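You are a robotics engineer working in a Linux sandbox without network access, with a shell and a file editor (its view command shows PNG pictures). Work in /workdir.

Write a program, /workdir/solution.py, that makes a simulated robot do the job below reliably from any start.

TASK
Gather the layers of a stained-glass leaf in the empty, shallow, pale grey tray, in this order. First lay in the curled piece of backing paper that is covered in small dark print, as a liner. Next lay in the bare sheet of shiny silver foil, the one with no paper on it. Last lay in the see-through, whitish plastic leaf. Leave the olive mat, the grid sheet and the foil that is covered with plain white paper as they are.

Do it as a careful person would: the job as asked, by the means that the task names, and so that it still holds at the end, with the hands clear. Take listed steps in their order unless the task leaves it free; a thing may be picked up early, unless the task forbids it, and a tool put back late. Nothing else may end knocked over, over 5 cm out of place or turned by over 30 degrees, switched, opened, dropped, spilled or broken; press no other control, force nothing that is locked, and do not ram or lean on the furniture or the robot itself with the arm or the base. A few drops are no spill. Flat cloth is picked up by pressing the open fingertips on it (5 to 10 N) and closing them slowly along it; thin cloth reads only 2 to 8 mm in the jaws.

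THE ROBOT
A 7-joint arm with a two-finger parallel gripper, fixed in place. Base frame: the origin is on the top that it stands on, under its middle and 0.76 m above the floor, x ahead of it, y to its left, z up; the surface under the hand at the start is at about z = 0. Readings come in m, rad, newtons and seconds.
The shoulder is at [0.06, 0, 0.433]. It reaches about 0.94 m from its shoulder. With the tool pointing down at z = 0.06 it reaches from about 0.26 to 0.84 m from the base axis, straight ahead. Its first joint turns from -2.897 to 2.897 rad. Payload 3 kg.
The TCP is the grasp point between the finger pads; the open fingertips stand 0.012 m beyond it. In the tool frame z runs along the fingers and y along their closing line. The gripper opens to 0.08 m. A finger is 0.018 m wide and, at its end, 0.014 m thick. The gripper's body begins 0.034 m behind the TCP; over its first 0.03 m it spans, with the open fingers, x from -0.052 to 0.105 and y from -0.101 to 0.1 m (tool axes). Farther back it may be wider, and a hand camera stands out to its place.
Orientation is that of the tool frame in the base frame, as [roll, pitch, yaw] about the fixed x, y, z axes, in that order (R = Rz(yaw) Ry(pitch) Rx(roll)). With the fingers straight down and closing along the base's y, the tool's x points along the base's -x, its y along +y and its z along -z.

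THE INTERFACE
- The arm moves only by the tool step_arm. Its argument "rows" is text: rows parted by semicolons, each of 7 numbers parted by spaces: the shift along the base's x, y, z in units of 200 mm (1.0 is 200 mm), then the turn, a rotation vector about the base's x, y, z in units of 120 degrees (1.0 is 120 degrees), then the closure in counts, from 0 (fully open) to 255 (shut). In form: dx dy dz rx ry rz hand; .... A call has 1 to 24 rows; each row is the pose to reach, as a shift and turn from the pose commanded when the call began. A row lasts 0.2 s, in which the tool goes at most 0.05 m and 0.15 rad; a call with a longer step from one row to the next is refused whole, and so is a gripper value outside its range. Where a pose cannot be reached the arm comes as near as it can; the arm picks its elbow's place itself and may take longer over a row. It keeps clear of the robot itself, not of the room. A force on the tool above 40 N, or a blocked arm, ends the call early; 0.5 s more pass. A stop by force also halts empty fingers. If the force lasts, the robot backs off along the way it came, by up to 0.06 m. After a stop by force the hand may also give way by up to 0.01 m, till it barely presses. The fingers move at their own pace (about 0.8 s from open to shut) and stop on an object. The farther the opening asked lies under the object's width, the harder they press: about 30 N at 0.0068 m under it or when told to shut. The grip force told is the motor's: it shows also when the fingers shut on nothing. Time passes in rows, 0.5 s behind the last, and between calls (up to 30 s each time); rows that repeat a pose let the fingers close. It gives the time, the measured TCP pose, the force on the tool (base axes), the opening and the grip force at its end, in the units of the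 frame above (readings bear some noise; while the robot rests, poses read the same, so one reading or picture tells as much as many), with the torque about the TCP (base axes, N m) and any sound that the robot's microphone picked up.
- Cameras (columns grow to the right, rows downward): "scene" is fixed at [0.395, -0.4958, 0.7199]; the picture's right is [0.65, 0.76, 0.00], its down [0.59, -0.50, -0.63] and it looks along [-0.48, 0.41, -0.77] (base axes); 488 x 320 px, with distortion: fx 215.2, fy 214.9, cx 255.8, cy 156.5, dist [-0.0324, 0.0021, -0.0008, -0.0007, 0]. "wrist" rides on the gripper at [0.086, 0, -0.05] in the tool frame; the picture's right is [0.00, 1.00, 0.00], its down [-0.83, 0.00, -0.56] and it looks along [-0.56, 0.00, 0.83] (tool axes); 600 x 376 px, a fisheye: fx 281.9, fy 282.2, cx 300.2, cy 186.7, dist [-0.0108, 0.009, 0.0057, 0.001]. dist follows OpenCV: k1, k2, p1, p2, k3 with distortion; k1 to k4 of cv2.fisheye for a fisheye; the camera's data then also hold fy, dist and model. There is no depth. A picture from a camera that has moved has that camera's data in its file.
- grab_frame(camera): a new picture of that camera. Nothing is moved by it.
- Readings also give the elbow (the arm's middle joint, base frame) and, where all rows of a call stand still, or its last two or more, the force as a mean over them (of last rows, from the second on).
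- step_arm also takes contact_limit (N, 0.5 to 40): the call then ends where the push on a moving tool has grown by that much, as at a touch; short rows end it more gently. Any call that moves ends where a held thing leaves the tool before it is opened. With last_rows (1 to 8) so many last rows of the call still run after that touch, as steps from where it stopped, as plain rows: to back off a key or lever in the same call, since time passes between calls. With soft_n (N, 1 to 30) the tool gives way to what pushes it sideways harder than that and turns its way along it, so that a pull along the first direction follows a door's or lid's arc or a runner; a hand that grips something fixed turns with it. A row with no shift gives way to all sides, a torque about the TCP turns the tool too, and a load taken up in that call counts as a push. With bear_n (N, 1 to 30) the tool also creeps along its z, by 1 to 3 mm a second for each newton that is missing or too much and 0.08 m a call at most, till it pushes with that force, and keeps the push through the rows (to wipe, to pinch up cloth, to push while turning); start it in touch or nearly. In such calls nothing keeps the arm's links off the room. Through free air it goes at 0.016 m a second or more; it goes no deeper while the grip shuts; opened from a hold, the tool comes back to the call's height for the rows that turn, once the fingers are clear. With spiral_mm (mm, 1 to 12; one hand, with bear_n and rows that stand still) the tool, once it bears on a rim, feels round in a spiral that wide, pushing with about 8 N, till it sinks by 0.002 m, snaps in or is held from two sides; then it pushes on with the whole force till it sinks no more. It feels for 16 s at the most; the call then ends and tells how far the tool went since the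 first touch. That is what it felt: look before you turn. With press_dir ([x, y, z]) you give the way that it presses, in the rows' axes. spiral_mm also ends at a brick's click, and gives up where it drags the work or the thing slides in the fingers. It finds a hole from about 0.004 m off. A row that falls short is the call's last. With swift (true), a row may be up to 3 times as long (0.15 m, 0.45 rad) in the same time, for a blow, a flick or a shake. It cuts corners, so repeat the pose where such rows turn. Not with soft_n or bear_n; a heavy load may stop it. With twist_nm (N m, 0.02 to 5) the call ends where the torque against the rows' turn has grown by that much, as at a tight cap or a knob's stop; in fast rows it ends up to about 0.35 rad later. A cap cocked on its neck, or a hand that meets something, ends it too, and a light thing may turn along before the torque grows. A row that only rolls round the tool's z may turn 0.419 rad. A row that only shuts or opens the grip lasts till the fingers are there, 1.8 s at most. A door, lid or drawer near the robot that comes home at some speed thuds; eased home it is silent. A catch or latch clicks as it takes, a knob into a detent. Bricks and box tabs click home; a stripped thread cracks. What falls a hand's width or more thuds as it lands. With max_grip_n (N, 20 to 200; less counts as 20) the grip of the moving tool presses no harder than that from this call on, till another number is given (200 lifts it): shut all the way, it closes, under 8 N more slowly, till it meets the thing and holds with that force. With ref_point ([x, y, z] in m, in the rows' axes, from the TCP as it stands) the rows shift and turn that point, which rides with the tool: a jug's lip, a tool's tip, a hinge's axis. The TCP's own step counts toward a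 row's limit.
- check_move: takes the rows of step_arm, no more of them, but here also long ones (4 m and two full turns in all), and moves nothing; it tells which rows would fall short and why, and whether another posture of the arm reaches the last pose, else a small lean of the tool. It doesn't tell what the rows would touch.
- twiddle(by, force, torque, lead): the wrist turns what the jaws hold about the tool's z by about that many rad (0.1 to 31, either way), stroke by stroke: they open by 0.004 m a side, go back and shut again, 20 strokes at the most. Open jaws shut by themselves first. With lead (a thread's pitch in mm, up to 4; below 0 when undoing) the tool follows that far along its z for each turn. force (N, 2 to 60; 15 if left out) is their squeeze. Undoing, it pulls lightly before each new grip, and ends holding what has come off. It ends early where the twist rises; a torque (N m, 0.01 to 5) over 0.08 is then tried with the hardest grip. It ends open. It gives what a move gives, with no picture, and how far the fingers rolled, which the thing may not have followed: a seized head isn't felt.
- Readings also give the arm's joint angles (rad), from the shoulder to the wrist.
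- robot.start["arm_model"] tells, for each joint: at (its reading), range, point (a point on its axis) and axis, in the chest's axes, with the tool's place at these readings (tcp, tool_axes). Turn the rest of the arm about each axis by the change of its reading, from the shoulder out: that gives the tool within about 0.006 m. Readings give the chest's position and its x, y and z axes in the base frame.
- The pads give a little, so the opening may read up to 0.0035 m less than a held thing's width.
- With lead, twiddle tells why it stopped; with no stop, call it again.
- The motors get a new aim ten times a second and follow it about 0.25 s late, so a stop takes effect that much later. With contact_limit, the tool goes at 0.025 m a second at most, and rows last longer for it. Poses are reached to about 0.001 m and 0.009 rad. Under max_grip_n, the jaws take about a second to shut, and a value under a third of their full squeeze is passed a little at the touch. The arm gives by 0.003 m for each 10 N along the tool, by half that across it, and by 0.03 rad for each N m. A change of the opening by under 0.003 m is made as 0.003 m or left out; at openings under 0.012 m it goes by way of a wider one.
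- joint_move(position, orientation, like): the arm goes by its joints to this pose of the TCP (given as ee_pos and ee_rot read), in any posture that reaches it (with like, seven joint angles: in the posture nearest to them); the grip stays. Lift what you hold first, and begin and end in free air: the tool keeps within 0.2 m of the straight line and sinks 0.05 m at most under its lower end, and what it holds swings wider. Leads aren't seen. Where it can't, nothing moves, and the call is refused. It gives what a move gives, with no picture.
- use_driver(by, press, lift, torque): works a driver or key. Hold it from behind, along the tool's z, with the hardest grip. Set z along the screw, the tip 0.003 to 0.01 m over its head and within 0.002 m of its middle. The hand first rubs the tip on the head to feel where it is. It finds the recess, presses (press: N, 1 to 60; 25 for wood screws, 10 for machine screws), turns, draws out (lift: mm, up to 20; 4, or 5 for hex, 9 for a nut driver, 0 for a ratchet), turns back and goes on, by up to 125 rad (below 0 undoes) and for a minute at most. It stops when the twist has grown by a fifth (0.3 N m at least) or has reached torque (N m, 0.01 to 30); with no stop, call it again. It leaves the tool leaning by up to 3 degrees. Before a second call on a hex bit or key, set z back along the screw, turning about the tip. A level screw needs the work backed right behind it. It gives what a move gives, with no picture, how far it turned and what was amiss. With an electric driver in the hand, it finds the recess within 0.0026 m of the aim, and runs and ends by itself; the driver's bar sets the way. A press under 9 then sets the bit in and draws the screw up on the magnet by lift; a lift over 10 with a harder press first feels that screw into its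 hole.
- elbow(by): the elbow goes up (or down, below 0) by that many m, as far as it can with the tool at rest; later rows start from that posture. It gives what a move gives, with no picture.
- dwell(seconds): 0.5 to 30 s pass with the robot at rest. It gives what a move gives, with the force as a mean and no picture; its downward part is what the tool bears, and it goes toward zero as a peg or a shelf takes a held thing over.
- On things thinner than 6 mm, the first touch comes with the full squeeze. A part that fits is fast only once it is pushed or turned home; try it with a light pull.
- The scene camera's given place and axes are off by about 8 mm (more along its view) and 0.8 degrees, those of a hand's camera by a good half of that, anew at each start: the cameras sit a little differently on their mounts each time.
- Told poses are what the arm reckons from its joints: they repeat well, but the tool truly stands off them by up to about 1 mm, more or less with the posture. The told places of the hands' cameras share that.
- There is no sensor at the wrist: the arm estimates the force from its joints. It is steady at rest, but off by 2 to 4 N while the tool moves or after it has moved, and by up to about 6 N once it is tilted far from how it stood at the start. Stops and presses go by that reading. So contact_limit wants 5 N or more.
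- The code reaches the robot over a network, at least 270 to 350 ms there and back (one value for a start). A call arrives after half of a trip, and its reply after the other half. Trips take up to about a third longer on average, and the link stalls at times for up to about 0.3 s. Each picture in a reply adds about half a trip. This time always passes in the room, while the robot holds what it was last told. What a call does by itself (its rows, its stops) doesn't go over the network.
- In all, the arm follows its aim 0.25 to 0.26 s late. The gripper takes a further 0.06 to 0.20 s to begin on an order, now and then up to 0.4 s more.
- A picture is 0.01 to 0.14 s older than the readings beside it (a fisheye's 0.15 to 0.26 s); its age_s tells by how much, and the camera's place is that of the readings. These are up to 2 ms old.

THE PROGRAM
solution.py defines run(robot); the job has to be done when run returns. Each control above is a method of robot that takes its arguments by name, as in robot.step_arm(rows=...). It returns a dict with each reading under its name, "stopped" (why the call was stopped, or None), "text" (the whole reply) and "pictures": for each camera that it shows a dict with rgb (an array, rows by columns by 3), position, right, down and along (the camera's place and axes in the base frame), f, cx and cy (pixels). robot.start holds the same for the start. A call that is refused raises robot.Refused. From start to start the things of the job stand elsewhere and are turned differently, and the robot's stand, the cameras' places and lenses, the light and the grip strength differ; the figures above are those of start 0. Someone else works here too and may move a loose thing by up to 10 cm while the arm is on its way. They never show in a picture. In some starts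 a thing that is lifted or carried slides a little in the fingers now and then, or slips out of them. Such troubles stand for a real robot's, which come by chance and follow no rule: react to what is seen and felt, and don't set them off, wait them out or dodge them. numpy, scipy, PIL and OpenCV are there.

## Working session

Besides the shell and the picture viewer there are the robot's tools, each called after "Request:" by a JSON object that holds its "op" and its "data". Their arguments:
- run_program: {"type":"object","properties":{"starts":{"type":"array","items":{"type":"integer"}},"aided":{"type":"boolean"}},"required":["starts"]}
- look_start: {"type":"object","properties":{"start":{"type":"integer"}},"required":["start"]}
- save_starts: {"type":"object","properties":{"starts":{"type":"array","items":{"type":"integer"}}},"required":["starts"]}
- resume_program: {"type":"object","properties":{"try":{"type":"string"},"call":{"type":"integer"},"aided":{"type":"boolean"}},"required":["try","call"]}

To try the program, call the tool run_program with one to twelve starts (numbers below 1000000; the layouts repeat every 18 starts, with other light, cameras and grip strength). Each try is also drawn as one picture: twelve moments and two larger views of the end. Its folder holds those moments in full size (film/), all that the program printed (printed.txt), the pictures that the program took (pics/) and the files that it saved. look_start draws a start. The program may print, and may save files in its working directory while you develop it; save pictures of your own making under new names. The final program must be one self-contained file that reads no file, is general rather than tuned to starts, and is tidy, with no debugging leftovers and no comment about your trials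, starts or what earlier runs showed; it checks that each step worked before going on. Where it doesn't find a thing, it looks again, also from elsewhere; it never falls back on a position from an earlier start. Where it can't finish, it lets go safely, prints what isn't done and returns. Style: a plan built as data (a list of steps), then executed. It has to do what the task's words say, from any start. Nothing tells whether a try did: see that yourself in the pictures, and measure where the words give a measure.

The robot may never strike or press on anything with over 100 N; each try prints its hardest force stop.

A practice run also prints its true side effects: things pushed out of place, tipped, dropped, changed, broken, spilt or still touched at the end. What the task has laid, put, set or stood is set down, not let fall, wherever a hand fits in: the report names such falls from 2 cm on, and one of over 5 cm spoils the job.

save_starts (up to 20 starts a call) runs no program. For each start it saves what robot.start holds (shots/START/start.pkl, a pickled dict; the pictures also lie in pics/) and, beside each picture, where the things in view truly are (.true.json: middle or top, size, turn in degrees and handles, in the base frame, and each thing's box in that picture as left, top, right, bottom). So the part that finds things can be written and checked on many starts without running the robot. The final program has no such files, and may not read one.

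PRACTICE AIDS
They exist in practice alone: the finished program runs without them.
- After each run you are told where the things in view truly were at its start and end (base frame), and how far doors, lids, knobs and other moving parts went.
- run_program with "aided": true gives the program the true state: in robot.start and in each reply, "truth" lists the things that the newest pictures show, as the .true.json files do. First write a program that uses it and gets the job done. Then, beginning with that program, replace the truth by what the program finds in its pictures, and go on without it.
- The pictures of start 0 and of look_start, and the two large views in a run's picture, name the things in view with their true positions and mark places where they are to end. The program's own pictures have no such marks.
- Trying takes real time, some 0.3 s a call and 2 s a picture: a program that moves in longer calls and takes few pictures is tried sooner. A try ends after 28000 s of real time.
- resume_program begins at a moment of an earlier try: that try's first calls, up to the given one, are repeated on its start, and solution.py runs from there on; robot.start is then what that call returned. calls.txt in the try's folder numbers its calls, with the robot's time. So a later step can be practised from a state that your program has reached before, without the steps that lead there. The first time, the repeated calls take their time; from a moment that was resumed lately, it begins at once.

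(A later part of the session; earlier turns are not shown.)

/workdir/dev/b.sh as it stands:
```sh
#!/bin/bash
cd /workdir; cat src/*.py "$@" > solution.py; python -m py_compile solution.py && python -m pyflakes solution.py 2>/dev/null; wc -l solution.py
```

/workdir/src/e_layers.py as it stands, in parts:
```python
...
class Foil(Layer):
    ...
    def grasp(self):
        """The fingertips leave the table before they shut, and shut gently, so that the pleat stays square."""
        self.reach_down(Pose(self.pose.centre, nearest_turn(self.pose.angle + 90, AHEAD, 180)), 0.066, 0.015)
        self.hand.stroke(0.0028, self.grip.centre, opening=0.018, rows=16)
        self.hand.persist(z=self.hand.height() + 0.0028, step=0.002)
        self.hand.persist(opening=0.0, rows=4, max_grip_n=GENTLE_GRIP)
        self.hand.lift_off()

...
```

```bash
cd /workdir; cp -r src src_bak7; sed -i 's/AHEAD, 180)), 0.066, 0.015)/AHEAD, 180)), 0.07, 0.015)/; s/self.hand.stroke(0.0028, self.grip.centre, opening=0.018, rows=16)/self.hand.stroke(0.0028, self.grip.centre, opening=0.03, rows=12)/' src/e_layers.py; grep -n "0.07, 0.015\|opening=0.03, rows=12" src/e_layers.py; cat dev/spy.py; tail -30 solution.py; dev/b.sh dev/spy.py; cat src/b_geo.py src/b_geo2.py src/c_find.py
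```

```text
187:        self.reach_down(Pose(self.pose.centre, nearest_turn(self.pose.angle + 90, AHEAD, 180)), 0.07, 0.015)
188:        self.hand.stroke(0.0028, self.grip.centre, opening=0.03, rows=12)


# ================= development wrapper (never part of the final file)
import pickle as _pk, sys as _sys
_log = open('log.txt', 'w'); _q = open('q.txt', 'w')
_first = {}
def _say(*x): print(*x, file=_log, flush=True)
class _Spy:
    def __init__(s, r): s.r, s.start, s.Refused, s.truth, s.n, s.last, s.tag, s.calls = r, r.start, r.Refused, {}, 0, r.start, '', 0; s.note(r.start)
    def note(s, rep):
        for t in rep.get('truth') or []:
            s.truth[t['name']] = t
            if t['name'] in ('pen pot', 'bead jar', 'lid', 'glue bottle', 'alcohol spray bottle', 'bone folder', 'marker tray', 'crinkled foil piece', 'silicone mat'):
                f = _first.setdefault(t['name'], [np.array(t['centre']), 0])
                d = np.linalg.norm(t['centre']-f[0])
                if abs(d-f[1]) > 0.0015: f[1] = d; _say('  MOVED', t['name'], round(d*1e3), 'call', s.calls, s.tag)
    def st(s, key):
        ts = [t for n, t in s.truth.items() if key in n]
        if not ts: return ''
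        t = ts[0]
        if key == 'marker tray': return f"tray{[round(v*1e3) for v in t['centre'][:2]]} {t['yaw']}"
        return f"{key[:5]} c{[round(v*1e3) for v in t['centre']]} top{round(t.get('top_z',0)*1e3)} o{t.get('lies_open')} ".replace(', ', ',')+str([[round(v*1e3) for v in c] for c in t.get('own_corners', [])]).replace(' ', '')
    def key(s): return 'printed' if 'paper' in s.tag else 'flat foil' if 'foil' in s.tag else 'acetate' if 'leaf' in s.tag else 'marker tray'
    def check_move(s, **kw):
        s.calls += 1; rep = s.r.check_move(**kw); _say('  check', rep['text'][:200]); return rep
    def joint_move(s, **kw):
        s.calls += 1; r = s.last = s.r.joint_move(**kw); s.note(r); _say('  joint_move', r['stopped'], r['ee_pos'], r['joint angles']); return r
    def step_arm(s, **kw):
        s.calls += 1; r = s.last = s.r.step_arm(**kw); s.note(r)
        print(s.calls, s.tag, [round(v*1e3) for v in r['ee_pos']], round(Rotation.from_euler('xyz', r['ee_rot']).as_euler('ZXY', degrees=True)[0]), np.round(r['joint angles'],2).tolist(), np.round(r['elbow'],2).tolist(), file=_q, flush=True)
        R = Rotation.from_euler('xyz', r['ee_rot']); y = R.as_euler('ZXY', degrees=True)
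        if r['ee_pos'][2] < 0.08 or r['stopped'] or 'out of reach' in r['text']:
            _say(f"  #{s.calls} t{r['clock']:.0f} p{[round(v*1e3,1) for v in r['ee_pos']]} y{y[0]:.0f} r{y[1]:+.1f} F{r['wrist_force']} w{r['gripper_width']*1e3:.1f} g{r['gripper_force']}".replace(', ', ','), *[k for k in kw if k != 'rows'], 'SHORT' if 'out of reach' in r['text'] else '', ('STOP '+r['stopped'][:110]) if r['stopped'] else '', s.st(s.key()) if r['ee_pos'][2] < 0.08 else '')
        return r
    def grab_frame(s, **kw):
        s.calls += 1; rep = s.r.grab_frame(**kw); s.note(rep); s.n += 1
        pic = rep['pictures'][kw['camera']]; name = f"x{s.n:02d}_{s.tag}"
        cv2.imwrite(name+'.png', pic['rgb'][..., ::-1])
        _pk.dump({'pic': pic, 'truth': rep.get('truth'), 'ee_pos': s.last['ee_pos'], 'ee_rot': s.last['ee_rot'], 'mount': s.bench.mount.copy()}, open(name+'.pkl', 'wb'))
        _say(f"  #{s.calls} pic {name} p{[round(v*1e3) for v in s.last['ee_pos']]} w{s.last['gripper_width']*1e3:.1f}")
        return rep
def _watch(name, spy, key):
    f = globals()[name]
    def g(*a):
        p = f(*a); _say(f"    {name} {np.round(p.centre*1e3).astype(int).tolist()} a{p.angle:.0f} r{p.rating:.2f} |", spy.st(key)); return p
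    globals()[name] = g; return g
_run, _build = run, build_plan
def variant(robot, n): return int(round(abs(robot.start['ee_pos'][0])*1e4+abs(robot.start['ee_pos'][1])*1e4+robot.start['pictures']['wrist']['f']*1e3)) % n
def tweak(robot, spy): pass
def run(robot):
    global build_plan
    spy = _Spy(robot)
    Paper.find = staticmethod(_watch('find_paper', spy, 'printed')); Foil.find = staticmethod(_watch('find_foil', spy, 'flat foil'))
    for n, k in (('find_leaf', 'acetate'), ('fit_tray', 'marker tray'), ('find_foil_in_tray', 'flat foil'), ('find_leaf_in_tray', 'acetate')): _watch(n, spy, k)
    def build(bench):
        spy.bench = bench; out = []
        for st in _build(bench):
            class A:
                def __init__(s, st): s.st = st
                def __eq__(s, o): return s.st.action == o
                def __call__(s):
                    w = s.st.words; spy.tag = w.split()[0]+'_'+next((k for k in ('paper', 'foil', 'leaf') if k in w), 'tray'); _say('==', w)
                    try: s.st.action()
                    except Exception as e: _say('!! SETBACK', repr(e)[:200]); raise
            out.append(Step(st.words, st.owner, A(st)))
        return out
    build_plan = build
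    tweak(robot, spy)
    _run(spy)
    _say('END', *[spy.st(k) for k in ('marker tray', 'printed', 'flat foil', 'acetate')])
        try:
            pose = foil_pose(R); name = names[(n + k0) % len(names)]; V = VARIANTS[name]
            if R.foil()['lies_open'] < 0.97: break
            grip = Pose(pose.centre + rng.normal(0, 0.001, 2), nearest_turn(pose.angle + 90 + rng.normal(0, 1), AHEAD, 180))
            h.go(grip.centre, 0.04, grip.angle, V['w0']); h.move(z=0.015, step=0.005)
            say('==', n, name, st(R, h, pose))
            V['pinch'](h, grip, lambda tag: say('   ', tag, st(R, h, pose)))
            h.lift_off(); h.persist(z=0.1, step=0.02); say('    up', st(R, h, pose))
            h.go(grip.centre + [-0.05, 0.1]); h.go(grip.centre); say('    back', st(R, h, pose))
            h.go(z=0.025, step=0.01); h.lower(0.0155); h.persist(z=0.0135); h.persist(opening=0.012, rows=2)
            h.move(rows=8, bear_n=9)
            for opening in (0.03, 0.05): h.move(opening=opening, rows=5, bear_n=9)
            h.rise(0.04); say('    END', name, n, st(R, h, pose))
        except (Setback, robot.Refused) as e:
            say('ERR', e); h.rise(0.04)
def staged(h, grip, log):
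    w = h.aim[4]
    for o in (w - 0.02, w - 0.04, 0.012, 0.0):
        if o < 0.012 and o > 0 or o >= h.aim[4] - 0.003: continue
        h.stroke(0.0028, grip.centre, opening=o, rows=4); log(f'{o*1e3:.0f}')
def plain(h, grip, log):
    h.stroke(0.0028, grip.centre, opening=0.0, rows=12); log('shut')
N_TRIALS = 3
def raised(w1):
    def f(h, grip, log):
        h.move(max_grip_n=200)
        h.stroke(0.0028, grip.centre, opening=w1, rows=int((h.aim[4]-w1)/0.0031)); log('pleat')
        h.persist(z=h.height()+0.0028, step=0.002); h.persist(opening=0.0, rows=4, max_grip_n=20); log('shut')
    return f
VARIANTS = dict(E=dict(w0=0.070, pinch=raised(0.03)))
1095 solution.py
# ---------------------------------------------------------------- geometry

def unit(angle):
    return np.array([np.cos(np.radians(angle)), np.sin(np.radians(angle))])


def nearest_turn(angle, wanted, period):
    """The angle that is equal to `angle` but for whole periods and lies nearest to `wanted`."""
    return angle + period * round((wanted - angle) / period)


@dataclass
class Pose:
    """Where a flat thing lies, and how well the picture bears that out: from 1 on, it is believed."""
    centre: np.ndarray
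    angle: float = 0.0
    rating: float = 0.0

    def at(self, along, across):
        return self.centre + along * unit(self.angle) + across * unit(self.angle + 90)

    def rated(self, factor):
        return Pose(self.centre, self.angle, self.rating * factor)

    def offset(self, point):
        return (point - self.centre) @ np.column_stack([unit(self.angle), unit(self.angle + 90)])

    def covers(self, point, size):
        """Whether a point lies in the rectangle of that size round this pose."""
        return np.all(abs(self.offset(point)) <= np.divide(size, 2), axis=-1)


class View:
    """A picture of the fisheye. `mount` shifts and turns the told camera, in its own axes."""

    def __init__(self, picture, mount):
        self.picture, self.mount = picture, mount

    def camera(self, mount=None):
        mount = self.mount if mount is None else mount
        axes = np.column_stack([self.picture[key] for key in ("right", "down", "along")])
        eye = self.picture["position"] + axes @ mount[:3]
        return eye, axes @ Rotation.from_rotvec(mount[3:]).as_matrix()

    def rays(self, points):
        eye, axes = self.camera()
        return (points - eye) @ axes

    def on_table(self, rays, mount=None):
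        eye, axes = self.camera(mount)
        ways = rays @ axes.T
        return eye[:2] - ways[..., :2] * eye[2] / ways[..., 2:]

    def middle(self):
        return self.on_table(np.array([0.0, -0.1, 1.0]))

    def sample(self, points, whole=False):
        """The colours at a grid of points, and which are in sight: in front of the fingers, or `whole`."""
        picture, k = self.picture, self.picture["dist"]
        x, y, z = np.moveaxis(self.rays(points), -1, 0)
        aside = np.hypot(x, y) + 1e-12
        angle = np.minimum(np.arctan2(aside, z), 1.3)
        scale = angle * np.polyval([k[3], k[2], k[1], k[0], 1], angle ** 2) / aside
        column = (picture["cx"] + picture["f"] * x * scale).astype("f")
        row = (picture["cy"] + picture["fy"] * y * scale).astype("f")
        rows, columns = picture["rgb"].shape[:2]
        seen = (angle < 1.02) & (column > 1) & (column < columns - 2) & (row > 1)
        colours = cv2.remap(picture["rgb"], column, row, cv2.INTER_CUBIC, borderMode=cv2.BORDER_REPLICATE)
        return colours, seen & (row < rows * (0.95 if whole else 0.69))

    def shows(self, pose, size):
        """Whether all of a rectangle on the table is in sight."""
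        corners = [[[*pose.at(x * size[0], y * size[1]), 0.0] for x in (-0.5, 0.5)] for y in (-0.5, 0.5)]
        return bool(self.sample(np.array(corners))[1].all())


class Chart:
    """A level plane as seen from above, in logarithms, so that shade and colour cast drop out."""

    def __init__(self, view, centre, radius, height=0.0, step=0.001, whole=False):
        self.centre, self.step, self.half = np.array(centre, float), step, round(radius / step)
        ticks = np.arange(-self.half, self.half + 1) * step
        x, y = np.meshgrid(centre[0] + ticks, centre[1] + ticks)
        colours, self.seen = view.sample(np.dstack([x, y, np.full_like(x, height)]), whole)
        red, green, blue = np.moveaxis(np.log(colours.astype("f") + 4), -1, 0)
        self.light = (red + green + blue) / 3
        self.blue = self.smooth(blue - red, 0.001)
        self.pink = self.smooth(red - green, 0.001)

    def points(self, pixels):
        return self.centre + (np.asarray(pixels) - self.half) * self.step

    def places(self):
        return self.points(np.dstack(np.indices(self.light.shape)[::-1]))

    def smooth(self, layer, sigma):
        return cv2.GaussianBlur(layer.astype("f"), (0, 0), sigma / self.step)

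    def disc(self, diameter):
        size = 2 * round(diameter / self.step / 2) + 1
        return cv2.getStructuringElement(cv2.MORPH_ELLIPSE, (size, size))

    def morph(self, layer, operation, diameter):
        return cv2.morphologyEx(layer.astype("f"), operation, self.disc(diameter))

    def mean(self, layer, pose, size):
        return layer[pose.covers(self.places(), size)].mean()

    def usual(self, layer, percentile=50):
        return np.percentile(layer[self.seen], percentile) if self.seen.any() else 0.0

    def pale(self):
        """Where the chart shows something white or grey."""
        coloured = np.hypot(self.blue - self.usual(self.blue), self.pink - self.usual(self.pink)) > 0.16
        return self.seen & ~coloured & (self.light > self.usual(self.light, 75) - 0.9)

    def best_pose(self, layers, angles, rate, step, within=np.inf):
        """Try a pattern at every angle, and at every place that is `within` so far of the centre.

        rate(mean, *layers) rates the pattern for all places at once; mean(layer, along, across)
        is the mean of a layer over that box, in the pattern's own axes.
        """
        shrink, half = self.step / step, int(self.half * self.step / step)
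        size = (2 * half + 1,) * 2
        layers = [self.smooth(layer, step / 2) for layer in layers]
        allowed = (np.hypot(*np.indices(size) - half) * step <= within).astype("u1")

        def mean(layer, along, across):
            box = [2 * round((high - low) / step / 2 - 0.5) + 1 for low, high in (along, across)]
            shift = np.array([[1, 0, -sum(along) / 2 / step], [0, 1, -sum(across) / 2 / step]])
            return cv2.warpAffine(cv2.blur(layer, box, borderType=cv2.BORDER_CONSTANT), shift, size)

        best = Pose(self.centre, 0.0, -np.inf)
        for angle in angles:
            turn = cv2.getRotationMatrix2D((self.half, self.half), float(angle), shrink)
            turn[:, 2] += half - self.half
            ratings = rate(mean, *(cv2.warpAffine(layer, turn, size) for layer in layers))
            _, rating, _, pixel = cv2.minMaxLoc(ratings, allowed)
            if rating > best.rating:
                best = Pose(Pose(self.centre, angle).at(*(np.array(pixel) - half) * step), float(angle), rating)
        return best


def ramp(value, low, high):
    return np.clip((value - low) / (high - low), 0, 1).astype("f")


# ---------------------------------------------------------------- the camera's true mount

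def match_patches(first, second, reach, half=12):
    """Points of the table that two charts both show: where each of the two puts them."""
    a, b = (chart.smooth(chart.light, 0.001) - chart.smooth(chart.light, 0.005) for chart in (first, second))
    side = 2 * (half + reach) + 1
    shared = cv2.erode((first.seen & second.seen).astype("u1"), np.ones((side, side), "u1"), borderValue=0)
    shared &= cv2.erode(first.pale().astype("u1"), np.ones((2 * half + 1,) * 2, "u1"))
    corners = cv2.goodFeaturesToTrack(np.clip(a, -0.08, 0.08), 250, 0.01, 10, mask=shared, blockSize=9)
    pairs = []
    for x, y in [] if corners is None else corners[:, 0].astype(int):
        wide = half + reach
        fit = cv2.matchTemplate(b[y - wide:y + wide + 1, x - wide:x + wide + 1],
                                a[y - half:y + half + 1, x - half:x + half + 1], cv2.TM_CCOEFF_NORMED)
        _, best, _, (column, row) = cv2.minMaxLoc(fit)
        if best < 0.7 or not (0 < column < 2 * reach and 0 < row < 2 * reach):
            continue
        before = np.array([fit[row, column - 1], fit[row - 1, column]])
        after = np.array([fit[row, column + 1], fit[row + 1, column]])
        shift = np.array([column, row]) - reach + (after - before) / (2 * (2 * best - after - before) + 1e-9)
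        fit[max(row - 2, 0):row + 3, max(column - 2, 0):column + 3] = -1
        if fit.max() < best - 0.08:
            pairs.append([(x, y), (x, y) + shift])
    points = first.points(np.reshape(pairs, (-1, 2, 2)))
    return np.moveaxis(np.dstack([points, np.zeros((len(points), 2))]), 1, 0)


def fit_mount(views, mount, centre):
    """Set `mount` so that the views agree about the table. Gives the number of points that agree."""
    for reach, tolerance in ((16, 0.002), (6, 0.0006), (6, 0.0004)):
        charts = [Chart(view, centre, 0.3) for view in views]
        matches = []
        for (one, first), (other, second) in itertools.combinations(zip(views, charts), 2):
            here, there = match_patches(first, second, reach)
            eyes = one.camera()[0], other.camera()[0]
            parallax = (here - eyes[0])[:, :2] / eyes[0][2] - (there - eyes[1])[:, :2] / eyes[1][2]
            parallax /= np.linalg.norm(parallax, axis=1, keepdims=True) + 1e-9
            matches.append((one, one.rays(here), other, other.rays(there), parallax))

        def misfits(guess):
            # A raised point strays only along its parallax, so the two parts are weighed apart.
            parts = [guess / np.repeat([0.007, 0.014], 3)]
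            for one, here, other, there, parallax in matches:
                stray = (one.on_table(here, guess) - other.on_table(there, guess)) / tolerance
                parts += [np.sum(stray * parallax, axis=1), np.sum(stray * parallax[:, ::-1] * [1, -1], axis=1)]
            return np.concatenate(parts)

        result = least_squares(misfits, mount, loss="cauchy", x_scale=0.003)
        mount[:] = result.x
    return np.count_nonzero(abs(result.fun[6:]) < 1.5) // 2


# ---------------------------------------------------------------- finding the things

def span(length, middle=0.0):
    return middle - length / 2, middle + length / 2


def oriented(axis, across, along):
    """A box that lies `across` the given axis of a pattern and `along` the other."""
    return (tuple(sorted(across)), along)[::1 - 2 * axis]


def filled(mean, layer, size, margin=0.012):
    """How evenly a layer fills a rectangle, less how much of it there is beside the rectangle."""
    halves = [((-side / 2, 0), (0, side / 2)) for side in size]
    inside = np.array([mean(layer, *box) for box in itertools.product(*halves)])
    strips = [oriented(axis, span(margin, sign * (size[axis] + margin) / 2), span(size[1 - axis]))
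              for axis, sign in itertools.product((0, 1), (1, -1))]
    beside = np.array([mean(layer, *box) for box in strips])
    return (inside.mean(0) + inside.min(0) - beside.mean(0) - beside.max(0)) / 2


def outlined(mean, layers, box):
    """How much of a box's outline is a step in the layers."""
    total = 0
    for axis in (0, 1):
        before, after = (oriented(axis, (0, sign * 0.003), span(0.008)) for sign in (-1, 1))
        steps = np.tanh(sum(abs(mean(layer, *after) - mean(layer, *before)) for layer in layers))
        total = total + sum(mean(steps, *oriented(axis, span(0.001, at), box[1 - axis])) for at in box[axis]) / 4
    return total


def near(angle):
    return angle + np.arange(-7, 8)


def match_tray(chart, angles, step, within=np.inf):
    """The tray is bluer than the table and ends in a thin bright rim."""
    def rate(mean, blue, pale, rim):
        total = 0
        for axis, sign in itertools.product((0, 1), (1, -1)):
            inner, outer = (oriented(axis, span(0.009, side * sign * 0.007), span(0.012)) for side in (-1, 1))
            shares = mean(pale, *inner) + 1e-6, mean(pale, *outer) + 1e-6
            rise = ramp(mean(blue, *inner) / shares[0] - mean(blue, *outer) / shares[1], 0.01, 0.05)
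            line = mean(rim, *oriented(axis, span(0.003), span(0.012))) - mean(rim, *inner)
            wall = rise * (np.minimum(*shares) > 0.6) * (0.3 + 0.7 * ramp(line, 0.0, 0.7))
            place = span(0.001, sign * (TRAY_SIZE[axis] / 2 - 0.001))
            total = total + mean(wall, *oriented(axis, place, span(TRAY_SIZE[1 - axis]))) / 4
        return total

    pale, rim = chart.pale(), ramp(chart.morph(chart.light, cv2.MORPH_TOPHAT, 0.008), 0.03, 0.12)
    return chart.best_pose([chart.blue * pale, pale, rim * chart.seen], angles, rate, step, within).rated(1 / 0.3)


def fit_tray(view, rough, within=np.inf):
    chart = Chart(view, rough.centre, 0.16, TRAY_HEIGHT, whole=True)
    return match_tray(chart, np.r_[near(rough.angle), near(rough.angle + 90)], 0.001, within)


def find_tray(view, centre, radius):
    chart = Chart(view, centre, radius + 0.14, TRAY_HEIGHT, whole=True)
    return fit_tray(view, match_tray(chart, range(0, 180, 3), 0.003))


def ground(chart):
    """The brightness with thin dark strokes taken out."""
    return chart.morph(chart.light, cv2.MORPH_CLOSE, 0.006)


def ink(chart):
    """Thin, dark, colourless strokes on an even pale ground."""
    blank = ground(chart)
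    even = chart.morph(blank, cv2.MORPH_GRADIENT, 0.006) < 0.15
    bright = blank > chart.usual(chart.light, 75) - 0.5
    colour = abs(chart.blue - chart.smooth(chart.blue, 0.005))
    return ramp(blank - chart.light - 2 * colour, 0.04, 0.14) * chart.pale() * even * bright


def find_paper(view, centre, radius):
    """The pose of the printed face, pointing away from the blank curl along one of its long sides."""
    def rate_face(mean, strokes):
        return filled(mean, strokes, PRINT_SIZE)

    def rate_whole(mean, strokes, light, blue, curl_light, curl_blue):
        face = span(PRINT_SIZE[0]), span(PRINT_SIZE[1])
        curl = span(CURL_WIDTH, -(PRINT_SIZE[0] + CURL_WIDTH) / 2), face[1]
        return (3 * rate_face(mean, strokes) + outlined(mean, (light, blue), face)
                + outlined(mean, (curl_light, curl_blue), curl))

    chart = Chart(view, centre, radius + 0.07, 0.001)
    rough = chart.best_pose([ink(chart)], range(0, 180, 6), rate_face, 0.003)
    low, high = (Chart(view, rough.centre, 0.11, height) for height in (0.001, CURL_HEIGHT))
    layers = [ink(low), ground(low) / 0.2, low.blue / 0.05, ground(high) / 0.2, high.blue / 0.05]
    fine = low.best_pose(layers, range(0, 360, 4), rate_whole, 0.002, within=0.015)
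    fine = low.best_pose(layers, near(fine.angle), rate_whole, 0.001, within=0.015)
    one_sheet = ramp(ground(low)[fine.covers(low.places(), (0.05, 0.06))].std(), 0.08, 0.055)
    return Pose(fine.centre, fine.angle, rough.rating / 0.12 * one_sheet * view.shows(fine, PRINT_SIZE))


def find_foil(view, centre, radius):
    """The bare foil is a whole rectangle of glints and shades."""
    def glitter(chart):
        blank, white = chart.morph(chart.light, cv2.MORPH_CLOSE, 0.004), chart.usual(chart.light, 75)
        lightest, darkest = (chart.morph(blank, way, 0.012) for way in (cv2.MORPH_DILATE, cv2.MORPH_ERODE))
        relief = chart.morph(blank, cv2.MORPH_TOPHAT, 0.02) + chart.morph(blank, cv2.MORPH_BLACKHAT, 0.02)
        return ramp(relief, 0.05, 0.2) * chart.pale() * (lightest > white - 0.15) * (darkest > white - 0.7)

    def rate_glitter(mean, spots):
        return filled(mean, spots, FOIL_SIZE)

    def rate_whole(mean, spots, light, blue):
        return rate_glitter(mean, spots) + outlined(mean, (light, blue), [span(side) for side in FOIL_SIZE])

    chart = Chart(view, centre, radius + 0.1)
    rough = chart.best_pose([glitter(chart)], range(0, 180, 6), rate_glitter, 0.003)
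    chart = Chart(view, rough.centre, 0.15)
    layers = [glitter(chart), chart.light / 0.2, chart.blue / 0.05]
    fine = chart.best_pose(layers, range(0, 180, 2), rate_whole, 0.002)
    fine = chart.best_pose(layers, near(fine.angle), rate_whole, 0.001)
    return Pose(fine.centre, fine.angle, rough.rating / 0.3 * view.shows(fine, FOIL_SIZE))


def veins(chart):
    """How far thin bright lines stand out."""
    return chart.morph(chart.smooth(chart.light, 0.0007), cv2.MORPH_TOPHAT, 0.008)


def patches(mean, layer, count, distance, size):
    """A layer's means over square patches that stand in a circle."""
    places = [distance * unit(angle) for angle in np.arange(count) * 360 / count]
    return np.array([mean(layer, span(size, x), span(size, y)) for x, y in places])


def find_leaf(view, centre, radius, tray):
    """On the table, the leaf is a round patch of faint veins, a little lighter and bluer than the wood."""
    def rate(mean, *layers):
        blue, light, lines, rough = (patches(mean, layer, 4, 0.012, 0.016) for layer in layers)
        blue_ring, light_ring, lines_ring, rough_ring = (patches(mean, layer, 12, 0.04, 0.01) for layer in layers)
        bluer = blue.min(0) - blue_ring
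        bare = (ramp(bluer, 0.005, 0.022) * (bluer < 0.08) * ramp(lines.min(0) - lines_ring, -0.003, 0.003)
                * ramp(rough_ring, 0.4, 0.1))
        lighter = light.mean(0) - np.median(light_ring[:6] + light_ring[6:], axis=0) / 2
        return (np.sort(bare, axis=0)[3:6].mean(0) * ramp(lighter, 0.0, 0.02) * ramp(lighter, 0.3, 0.2)
                * ramp(rough.max(0), 0.3, 0.05))

    chart = Chart(view, centre, radius + 0.05)
    edges = chart.morph(chart.light, cv2.MORPH_GRADIENT, 0.008) > 0.3
    rough = edges | ~chart.pale() | tray.covers(chart.places(), TRAY_INSIDE)
    leaf = chart.best_pose([chart.blue, chart.light, veins(chart), rough], [0], rate, 0.002)
    chart = Chart(view, leaf.centre, 0.055, step=0.0005)
    places = chart.places()
    for _ in range(8):
        away = np.linalg.norm(places - leaf.centre, axis=-1)
        tint = chart.blue - np.percentile(chart.blue[(away > 0.036) & (away < 0.046)], 40)
        weight = ramp(tint, 0.01, 0.025) * (away < LEAF_RADIUS) + 1e-9
        leaf.centre = np.tensordot(weight, places, 2) / weight.sum()
    lines = veins(chart)
    drawn = (lines > 0.6 * np.percentile(lines[away < 0.025], 85)) & (tint > 0.005) & (away < LEAF_RADIUS + 0.003)
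    drawn = chart.morph(drawn, cv2.MORPH_CLOSE, 0.003).astype("u1")
    _, labels, stats, _ = cv2.connectedComponentsWithStats(drawn)
    if len(stats) > 1:
        largest = places[labels == 1 + stats[1:, cv2.CC_STAT_AREA].argmax()]
        middle, size = cv2.minEnclosingCircle(largest.astype("f") * 1000)
        if abs(size / 1000 - LEAF_RADIUS) < 0.004:
            leaf.centre = np.array(middle) / 1000
    return leaf.rated(1 / 0.45)


def find_obstacles(view, leaf, tray):
    """A chart round the leaf, and where on it something else than the leaf covers the table."""
    chart = Chart(view, leaf.centre, 0.12)
    away = np.linalg.norm(chart.places() - leaf.centre, axis=-1)
    tint = chart.blue - np.percentile(chart.blue[(away > 0.036) & (away < 0.055)], 40)
    other = ((abs(tint) > 0.035) | ~chart.pale()) & (away > LEAF_RADIUS + 0.002)
    return chart, (chart.morph(other, cv2.MORPH_OPEN, 0.007) > 0) | tray.covers(chart.places(), TRAY_SIZE)


def find_neighbours(view, tray):
    """The places round the tray where something dark or coloured stands."""
    chart = Chart(view, tray.centre, 0.25, TRAY_HEIGHT / 2, 0.002)
    things = chart.morph(chart.seen & ~chart.pale(), cv2.MORPH_OPEN, 0.008) > 0
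    return chart.places()[things & ~tray.covers(chart.places(), TRAY_SIZE)]


def find_foil_in_tray(view, tray, earlier_view, earlier_tray):
    """Against the tray's floor, the foil is a plain grey patch that was not there before."""
    def plain(chart, tray):
        floor = tray.covers(chart.places(), np.subtract(TRAY_INSIDE, 0.01))
        grey = ramp(np.percentile(chart.blue[floor], 85) - chart.blue, 0.012, 0.03) * floor
        return grey * ramp(chart.smooth(ink(chart), 0.004), 0.1, 0.03)

    def rate(mean, patch):
        return sum(mean(patch, *(span(side * share) for side in FOIL_SIZE)) for share in (0.6, 0.8, 1.0)) / 3

    chart, earlier = Chart(view, tray.centre, 0.13, 0.005), Chart(earlier_view, earlier_tray.centre, 0.13, 0.005)
    patch = plain(chart, tray) * (1 - plain(earlier, earlier_tray))
    return chart.best_pose([patch], tray.angle + np.array([0, 90]), rate, 0.002).rated(1 / 0.3)


def find_leaf_in_tray(view, tray, earlier_view, earlier_tray):
    """On the foil, the leaf is a round patch of bright veins that were not there before."""
    def rate(mean, lines):
        return patches(mean, lines, 4, 0.012, 0.02).mean(0) - patches(mean, lines, 12, 0.04, 0.01).mean(0)

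    chart, earlier = Chart(view, tray.centre, 0.13, 0.008), Chart(earlier_view, earlier_tray.centre, 0.13, 0.008)
    known = chart.morph(chart.smooth(ramp(veins(earlier), 0.03, 0.1), 0.002) > 0.3, cv2.MORPH_DILATE, 0.016)
    lines = ramp(veins(chart), 0.03, 0.1) * (1 - known) * tray.covers(chart.places(), np.subtract(TRAY_INSIDE, 0.01))
    return chart.best_pose([lines], [0], rate, 0.002).rated(1 / 0.15)
```

Request:
{"op": "run_program", "data": {"starts": [309,312,314,313], "aided": true}}

```text
start 309: the program ran to its end; ended at 225 s after 128 calls; force stops 0; side effects: none; picture: runs/067_start309/film.png
truly, at the start (base frame, m): printed backing paper middle [0.298, 0.165, 0.004], its own corners [[0.289, 0.118, 0.01], [0.357, 0.119, 0.001], [0.356, 0.213, 0.0], [0.287, 0.212, 0.01]], 77% lying open; marker tray middle [0.207, 0.527, 0.011], turned -175.0 degrees; flat foil piece middle [0.58, 0.1, 0.0], its own corners [[0.514, 0.045, 0.0], [0.653, 0.055, 0.0], [0.646, 0.155, 0.0], [0.507, 0.145, 0.0]], 100% lying open; uncolored acetate leaf middle [0.135, 0.402, 0.0], its own corners [[0.101, 0.393, 0.0], [0.145, 0.367, 0.0], [0.164, 0.41, 0.0], [0.127, 0.436, 0.0]], 100% lying open; marker middle [0.475, 0.261, 0.007], turned -176.0 degrees; marker middle [0.449, 0.31, 0.007], turned 9.0 degrees; fine tip cap middle [0.47, 0.338, 0.007], turned -176.0 degrees; brush tip cap middle [0.457, 0.265, 0.007], turned 9.0 degrees; marker middle [0.413, 0.308, 0.008], turned 176.0 degrees; brush tip cap middle [0.41, 0.263, 0.008], turned 176.0 degrees; marker middle [0.384, 0.274, 0.008], turned 5.0 degrees; fine tip cap middle [0.397, 0.35, 0.008], turned 28.0 degrees; brush tip cap middle [0.478, 0.216, 0.007], turned -176.0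 degrees; fine tip cap middle [0.437, 0.386, 0.007], turned 9.0 degrees; fine tip cap middle [0.419, 0.385, 0.007], turned 176.0 degrees; alcohol spray bottle trigger middle [0.469, 0.59, 0.18], turned to -0.0 degrees (shut 0.0, open 20.0)
truly, at the end (base frame, m): printed backing paper middle [0.201, 0.514, 0.007], its own corners [[0.248, 0.488, 0.004], [0.244, 0.576, 0.004], [0.15, 0.571, 0.004], [0.158, 0.502, 0.005]], 77% lying open; marker tray middle [0.207, 0.527, 0.011], turned -176.0 degrees; flat foil piece middle [0.205, 0.553, 0.007], its own corners [[0.137, 0.501, 0.015], [0.275, 0.505, 0.009], [0.273, 0.605, 0.005], [0.134, 0.601, 0.013]], 100% lying open; uncolored acetate leaf middle [0.216, 0.551, 0.01], its own corners [[0.184, 0.538, 0.011], [0.23, 0.519, 0.014], [0.242, 0.562, 0.005], [0.203, 0.583, 0.008]], 100% lying open; bone folder middle [0.263, 0.39, 0.003], turned 8.0 degrees; pen pot middle [0.05, 0.585, 0.049], turned 0.0 degrees; lid middle [0.39, 0.59, 0.066], turned 0.0 degrees; bead jar middle [0.39, 0.59, 0.034], turned 0.0 degrees; alcohol spray bottle trigger middle [0.469, 0.59, 0.18], turned to -0.0 degrees (shut 0.0, open 20.0); glue bottle middle [-0.05, 0.6, 0.088], turned 0.0 degrees; fine tip cap middle [0.419, 0.385, 0.007], turned 176.0 degrees; fine tip cap middle [0.396, 0.35, 0.008], turned 88.0 degrees; fine tip cap middle [0.437, 0.386, 0.007], turned 9.0 degrees; alcohol spray bottle middle [0.5, 0.59, 0.112], turned 0.0 degrees; marker middle [0.413, 0.308, 0.008], turned 176.0 degrees; marker middle [0.384, 0.274, 0.008], turned 113.0 degrees
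truly, parts that move: alcohol spray bottle trigger turns from 0 (shut) to 20 (open) degrees: -0 at the start, -0 to -0 on the way, -0 at the end
The paper, the foil and the leaf lie in the tray.

start 312: the program ran to its end; ended at 238 s after 127 calls; force stops 0; side effects: none; picture: runs/067_start312/film.png
truly, at the start (base frame, m): printed backing paper middle [0.298, 0.165, 0.004], its own corners [[0.289, 0.118, 0.01], [0.357, 0.119, 0.001], [0.356, 0.213, 0.0], [0.287, 0.212, 0.01]], 77% lying open; marker tray middle [0.232, 0.519, 0.011], turned 9.0 degrees; flat foil piece middle [0.58, 0.1, 0.0], its own corners [[0.514, 0.045, 0.0], [0.653, 0.055, 0.0], [0.646, 0.155, 0.0], [0.507, 0.145, 0.0]], 100% lying open; uncolored acetate leaf middle [0.135, 0.402, 0.0], its own corners [[0.101, 0.393, 0.0], [0.145, 0.367, 0.0], [0.164, 0.41, 0.0], [0.127, 0.436, 0.0]], 100% lying open; glue bottle middle [-0.05, 0.6, 0.088], turned 0.0 degrees; pencil middle [-0.07, 0.4, 0.004], turned 80.0 degrees; pen pot middle [0.05, 0.585, 0.049], turned 0.0 degrees; glue stick middle [-0.12, 0.61, 0.049], turned 0.0 degrees; eraser middle [-0.12, 0.285, 0.006], turned 15.0 degrees; embossing folder cover middle [-0.3, 0.422, 0.049], turned to -0.0 degrees (shut 0.0, open 99.0); press bed middle [-0.3, 0.425, 0.04], slid to 0.0 (shut 0.0, open 0.23); tape dispenser middle [-0.27, 0.595, 0.036], turned 0.0 degrees; bone folder middle [0.263, 0.39, 0.003], turned 8.0 degrees; cream card middle [-0.105, 0.14, 0.0], its own corners [[-0.05, 0.068, 0.0], [-0.055, 0.216, 0.0], [-0.16, 0.212, 0.0], [-0.155, 0.064, 0.0]], 100% lying open; press roller middle [-0.415, 0.425, 0.071], turned to 0.0 degrees (shut 0.0, open 360.0); press crank middle [-0.415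, 0.299, 0.103], turned to 0.0 degrees (shut 0.0, open 360.0)
truly, at the end (base frame, m): printed backing paper middle [0.23, 0.505, 0.007], its own corners [[0.28, 0.489, 0.004], [0.265, 0.573, 0.004], [0.172, 0.555, 0.004], [0.189, 0.488, 0.005]], 78% lying open; marker tray middle [0.235, 0.523, 0.011], turned 9.0 degrees; flat foil piece middle [0.23, 0.537, 0.011], its own corners [[0.21, 0.477, 0.018], [0.279, 0.502, 0.011], [0.278, 0.596, 0.008], [0.164, 0.554, 0.024]], 81% lying open; uncolored acetate leaf middle [0.232, 0.547, 0.011], its own corners [[0.201, 0.532, 0.008], [0.247, 0.514, 0.012], [0.259, 0.559, 0.008], [0.219, 0.579, 0.009]], 100% lying open; lid middle [0.39, 0.59, 0.066], turned 0.0 degrees; bone folder middle [0.263, 0.39, 0.003], turned 8.0 degrees; bead jar middle [0.39, 0.59, 0.034], turned 0.0 degrees; pen pot middle [0.05, 0.585, 0.049], turned 0.0 degrees; alcohol spray bottle trigger middle [0.469, 0.59, 0.18], turned to -0.0 degrees (shut 0.0, open 20.0); fine tip cap middle [0.419, 0.385, 0.007], turned 176.0 degrees; fine tip cap middle [0.397, 0.35, 0.008], turned 75.0 degrees; fine tip cap middle [0.437, 0.386, 0.007], turned 9.0 degrees; alcohol spray bottle middle [0.5, 0.59, 0.112], turned 0.0 degrees; marker middle [0.413, 0.308, 0.008], turned 176.0 degrees; marker middle [0.384, 0.274, 0.008], turned 54.0 degrees; glue bottle middle [-0.05, 0.6, 0.088], turned 0.0 degrees
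truly, parts that move: embossing folder cover turns from 0 (shut) to 99 (open) degrees: -0 at the start, -0 to -0 on the way, -0 at the end; press bed slides from 0 (shut) to 230 (open) mm: 0 at the start, 0 to 0 on the way, 0 at the end; press roller turns from 0 (shut) to 360 (open) degrees: 0 at the start, 0 to 0 on the way, 0 at the end; press crank turns from 0 (shut) to 360 (open) degrees: 0 at the start, 0 to 0 on the way, 0 at the end; alcohol spray bottle trigger turns from 0 (shut) to 20 (open) degrees: -0 at the start, -0 to -0 on the way, -0 at the end
The paper, the foil and the leaf lie in the tray.

start 314: the program ran to its end; ended at 221 s after 126 calls; force stops 0; side effects: none; picture: runs/067_start314/film.png
truly, at the start (base frame, m): printed backing paper middle [0.298, 0.165, 0.004], its own corners [[0.289, 0.118, 0.01], [0.357, 0.119, 0.001], [0.356, 0.213, 0.0], [0.287, 0.212, 0.01]], 77% lying open; marker tray middle [0.204, 0.536, 0.011], turned 96.0 degrees; flat foil piece middle [0.58, 0.1, 0.0], its own corners [[0.514, 0.045, 0.0], [0.653, 0.055, 0.0], [0.646, 0.155, 0.0], [0.507, 0.145, 0.0]], 100% lying open; uncolored acetate leaf middle [0.135, 0.402, 0.0], its own corners [[0.101, 0.393, 0.0], [0.145, 0.367, 0.0], [0.164, 0.41, 0.0], [0.127, 0.436, 0.0]], 100% lying open; marker middle [0.384, 0.274, 0.008], turned 5.0 degrees; fine tip cap middle [0.397, 0.35, 0.008], turned 28.0 degrees; marker middle [0.413, 0.308, 0.008], turned 176.0 degrees; brush tip cap middle [0.377, 0.229, 0.008], turned -23.0 degrees; brush tip cap middle [0.41, 0.263, 0.008], turned 176.0 degrees; bone folder middle [0.263, 0.39, 0.003], turned 8.0 degrees; marker middle [0.449, 0.31, 0.007], turned 9.0 degrees; fine tip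 cap middle [0.419, 0.385, 0.007], turned 176.0 degrees; brush tip cap middle [0.457, 0.265, 0.007], turned 9.0 degrees; fine tip cap middle [0.437, 0.386, 0.007], turned 9.0 degrees; fine tip cap middle [0.47, 0.338, 0.007], turned -176.0 degrees; marker middle [0.475, 0.261, 0.007], turned -176.0 degrees
truly, at the end (base frame, m): printed backing paper middle [0.201, 0.521, 0.007], its own corners [[0.253, 0.504, 0.005], [0.231, 0.591, 0.004], [0.14, 0.568, 0.004], [0.161, 0.502, 0.004]], 78% lying open; marker tray middle [0.205, 0.535, 0.011], turned 97.0 degrees; flat foil piece middle [0.211, 0.56, 0.008], its own corners [[0.149, 0.502, 0.015], [0.285, 0.52, 0.01], [0.273, 0.619, 0.005], [0.136, 0.601, 0.017]], 100% lying open; uncolored acetate leaf middle [0.227, 0.565, 0.015], its own corners [[0.196, 0.562, 0.006], [0.232, 0.53, 0.021], [0.247, 0.567, 0.005], [0.227, 0.599, 0.014]], 100% lying open; pen pot middle [0.05, 0.585, 0.049], turned 0.0 degrees; lid middle [0.39, 0.59, 0.066], turned 0.0 degrees; bone folder middle [0.263, 0.39, 0.003], turned 8.0 degrees; bead jar middle [0.39, 0.59, 0.034], turned 0.0 degrees; alcohol spray bottle trigger middle [0.469, 0.59, 0.18], turned to -0.0 degrees (shut 0.0, open 20.0); glue bottle middle [-0.05, 0.6, 0.088], turned 0.0 degrees; fine tip cap middle [0.419, 0.385, 0.007], turned 176.0 degrees; fine tip cap middle [0.397, 0.35, 0.008], turned 15.0 degrees; fine tip cap middle [0.437, 0.386, 0.007], turned 9.0 degrees; alcohol spray bottle middle [0.5, 0.59, 0.112], turned 0.0 degrees; marker middle [0.413, 0.308, 0.008], turned 176.0 degrees; marker middle [0.384, 0.274, 0.008], turned -82.0 degrees
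truly, parts that move: alcohol spray bottle trigger turns from 0 (shut) to 20 (open) degrees: -0 at the start, -0 to -0 on the way, -0 at the end
The paper, the foil and the leaf lie in the tray.

start 313: the program ran to its end; ended at 227 s after 127 calls; force stops 0; side effects: none; picture: runs/067_start313/film.png
truly, at the start (base frame, m): printed backing paper middle [0.298, 0.165, 0.004], its own corners [[0.289, 0.118, 0.01], [0.357, 0.119, 0.001], [0.356, 0.213, 0.0], [0.287, 0.212, 0.01]], 77% lying open; marker tray middle [0.205, 0.537, 0.011], turned 1.0 degrees; flat foil piece middle [0.58, 0.1, 0.0], its own corners [[0.514, 0.045, 0.0], [0.653, 0.055, 0.0], [0.646, 0.155, 0.0], [0.507, 0.145, 0.0]], 100% lying open; uncolored acetate leaf middle [0.135, 0.402, 0.0], its own corners [[0.101, 0.393, 0.0], [0.145, 0.367, 0.0], [0.164, 0.41, 0.0], [0.127, 0.436, 0.0]], 100% lying open; bone folder middle [0.263, 0.39, 0.003], turned 8.0 degrees; lid middle [0.39, 0.59, 0.066], turned 0.0 degrees; fine tip cap middle [0.397, 0.35, 0.008], turned 28.0 degrees; alcohol spray bottle trigger middle [0.469, 0.59, 0.18], turned to -0.0 degrees (shut 0.0, open 20.0); fine tip cap middle [0.419, 0.385, 0.007], turned 176.0 degrees; marker middle [0.384, 0.274, 0.008], turned 5.0 degrees; marker middle [0.413, 0.308, 0.008], turned 176.0 degrees; fine tip cap middle [0.437, 0.386, 0.007], turned 9.0 degrees; bead jar middle [0.39, 0.59, 0.034], turned 0.0 degrees; pen pot middle [0.05, 0.585, 0.049], turned 0.0 degrees; grid paper sheet middle [0.198, 0.2, 0.0], its own corners [[-0.018, 0.06, 0.0], [0.414, 0.06, 0.0], [0.414, 0.34, 0.0], [-0.018, 0.34, 0.0]], 100% lying open; marker middle [0.449, 0.31, 0.007], turned 9.0 degrees
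truly, at the end (base frame, m): printed backing paper middle [0.199, 0.522, 0.007], its own corners [[0.248, 0.495, 0.005], [0.242, 0.585, 0.004], [0.148, 0.579, 0.004], [0.157, 0.51, 0.004]], 77% lying open; marker tray middle [0.205, 0.537, 0.011], turned 1.0 degrees; flat foil piece middle [0.208, 0.559, 0.008], its own corners [[0.138, 0.51, 0.013], [0.276, 0.509, 0.007], [0.278, 0.608, 0.006], [0.14, 0.61, 0.012]], 100% lying open; uncolored acetate leaf middle [0.213, 0.56, 0.01], its own corners [[0.181, 0.549, 0.008], [0.225, 0.526, 0.011], [0.24, 0.57, 0.005], [0.203, 0.593, 0.01]], 100% lying open; pen pot middle [0.05, 0.585, 0.049], turned 0.0 degrees; lid middle [0.39, 0.59, 0.066], turned 0.0 degrees; bone folder middle [0.263, 0.39, 0.003], turned 8.0 degrees; bead jar middle [0.39, 0.59, 0.034], turned 0.0 degrees; alcohol spray bottle trigger middle [0.469, 0.59, 0.18], turned to -0.0 degrees (shut 0.0, open 20.0); glue bottle middle [-0.05, 0.6, 0.088], turned 0.0 degrees; fine tip cap middle [0.419, 0.385, 0.007], turned 176.0 degrees; fine tip cap middle [0.397, 0.35, 0.008], turned -125.0 degrees; fine tip cap middle [0.437, 0.386, 0.007], turned 9.0 degrees; alcohol spray bottle middle [0.5, 0.59, 0.112], turned 0.0 degrees; marker middle [0.413, 0.308, 0.008], turned 176.0 degrees; marker middle [0.384, 0.274, 0.008], turned -109.0 degrees
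truly, parts that move: alcohol spray bottle trigger turns from 0 (shut) to 20 (open) degrees: -0 at the start, -0 to -0 on the way, -0 at the end
The paper, the foil and the leaf lie in the tray.
```

```bash
cd /workdir; grep -n "foil" runs/067_start312/log.txt | cut -c1-260; grep -c . runs/067_start312/log.txt; ls runs/067_start312 | head -80
```

```text
48:== find the bare foil
49:    find_foil [285, 499] a89 r0.41 | flat  c[580,100,0] top0 o1.0 [[514,45,0],[653,55,0],[646,155,0],[507,145,0]]
50:    find_foil [304, 186] a91 r0.42 | flat  c[580,100,0] top0 o1.0 [[514,45,0],[653,55,0],[646,155,0],[507,145,0]]
51:    find_foil [580, 100] a4 r1.38 | flat  c[580,100,0] top0 o1.0 [[514,45,0],[653,55,0],[646,155,0],[507,145,0]]
52:    find_foil [581, 100] a4 r2.35 | flat  c[580,100,0] top0 o1.0 [[514,45,0],[653,55,0],[646,155,0],[507,145,0]]
53:  #45 pic x11_find_foil p[581, 90, 170] w80.0
54:    find_foil [580, 101] a4 r2.02 | flat  c[580,100,0] top0 o1.0 [[514,45,0],[653,55,0],[646,155,0],[507,145,0]]
55:  #48 pic x12_find_foil p[580, 91, 169] w80.0
56:    find_foil [580, 100] a4 r2.12 | flat  c[580,100,0] top0 o1.0 [[514,45,0],[653,55,0],[646,155,0],[507,145,0]]
57:== pick up the foil
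66:  #59 pic x13_pick_foil p[580, 100, 100] w1.6
67:    find_foil [670, 237] a0 r0.00 | flat  c[582,98,84] top106 o0.61 [[571,39,95],[598,66,56],[616,151,65],[531,120,67]]
68:== carry the foil to the tray
69:  #62 pic x14_carry_foil p[234, 508, 100] w1.6
72:== lay the foil in
75:  #66 pic x15_lay_foil p[231, 541, 50] w1.6
82:== smooth the foil out
86:== see the foil lie in the tray
89:  #79 pic x16_see_foil p[232, 508, 170] w80.0
91:    find_foil_in_tray [228, 548] a189 r2.59 | flat  c[231,538,11] top29 o0.81 [[208,476,15],[284,508,4],[272,601,7],[161,553,12]]
150
calls.txt
film
film.png
log.txt
pics
printed.txt
q.txt
solution.py
x01_look_tray.pkl
x01_look_tray.png
x02_look_tray.pkl
x02_look_tray.png
x03_look_tray.pkl
x03_look_tray.png
x04_look_tray.pkl
x04_look_tray.png
x05_find_paper.pkl
x05_find_paper.png
x06_find_paper.pkl
x06_find_paper.png
x07_pick_paper.pkl
x07_pick_paper.png
x08_carry_paper.pkl
x08_carry_paper.png
x09_lay_paper.pkl
x09_lay_paper.png
x10_see_paper.pkl
x10_see_paper.png
x11_find_foil.pkl
x11_find_foil.png
x12_find_foil.pkl
x12_find_foil.png
x13_pick_foil.pkl
x13_pick_foil.png
x14_carry_foil.pkl
x14_carry_foil.png
x15_lay_foil.pkl
x15_lay_foil.png
x16_see_foil.pkl
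x16_see_foil.png
x17_find_leaf.pkl
x17_find_leaf.png
x18_find_leaf.pkl
x18_find_leaf.png
x19_draw_leaf.pkl
x19_draw_leaf.png
x20_draw_leaf.pkl
x20_draw_leaf.png
x21_pick_leaf.pkl
x21_pick_leaf.png
x22_carry_leaf.pkl
x22_carry_leaf.png
x23_lay_leaf.pkl
x23_lay_leaf.png
x24_see_leaf.pkl
x24_see_leaf.png
```

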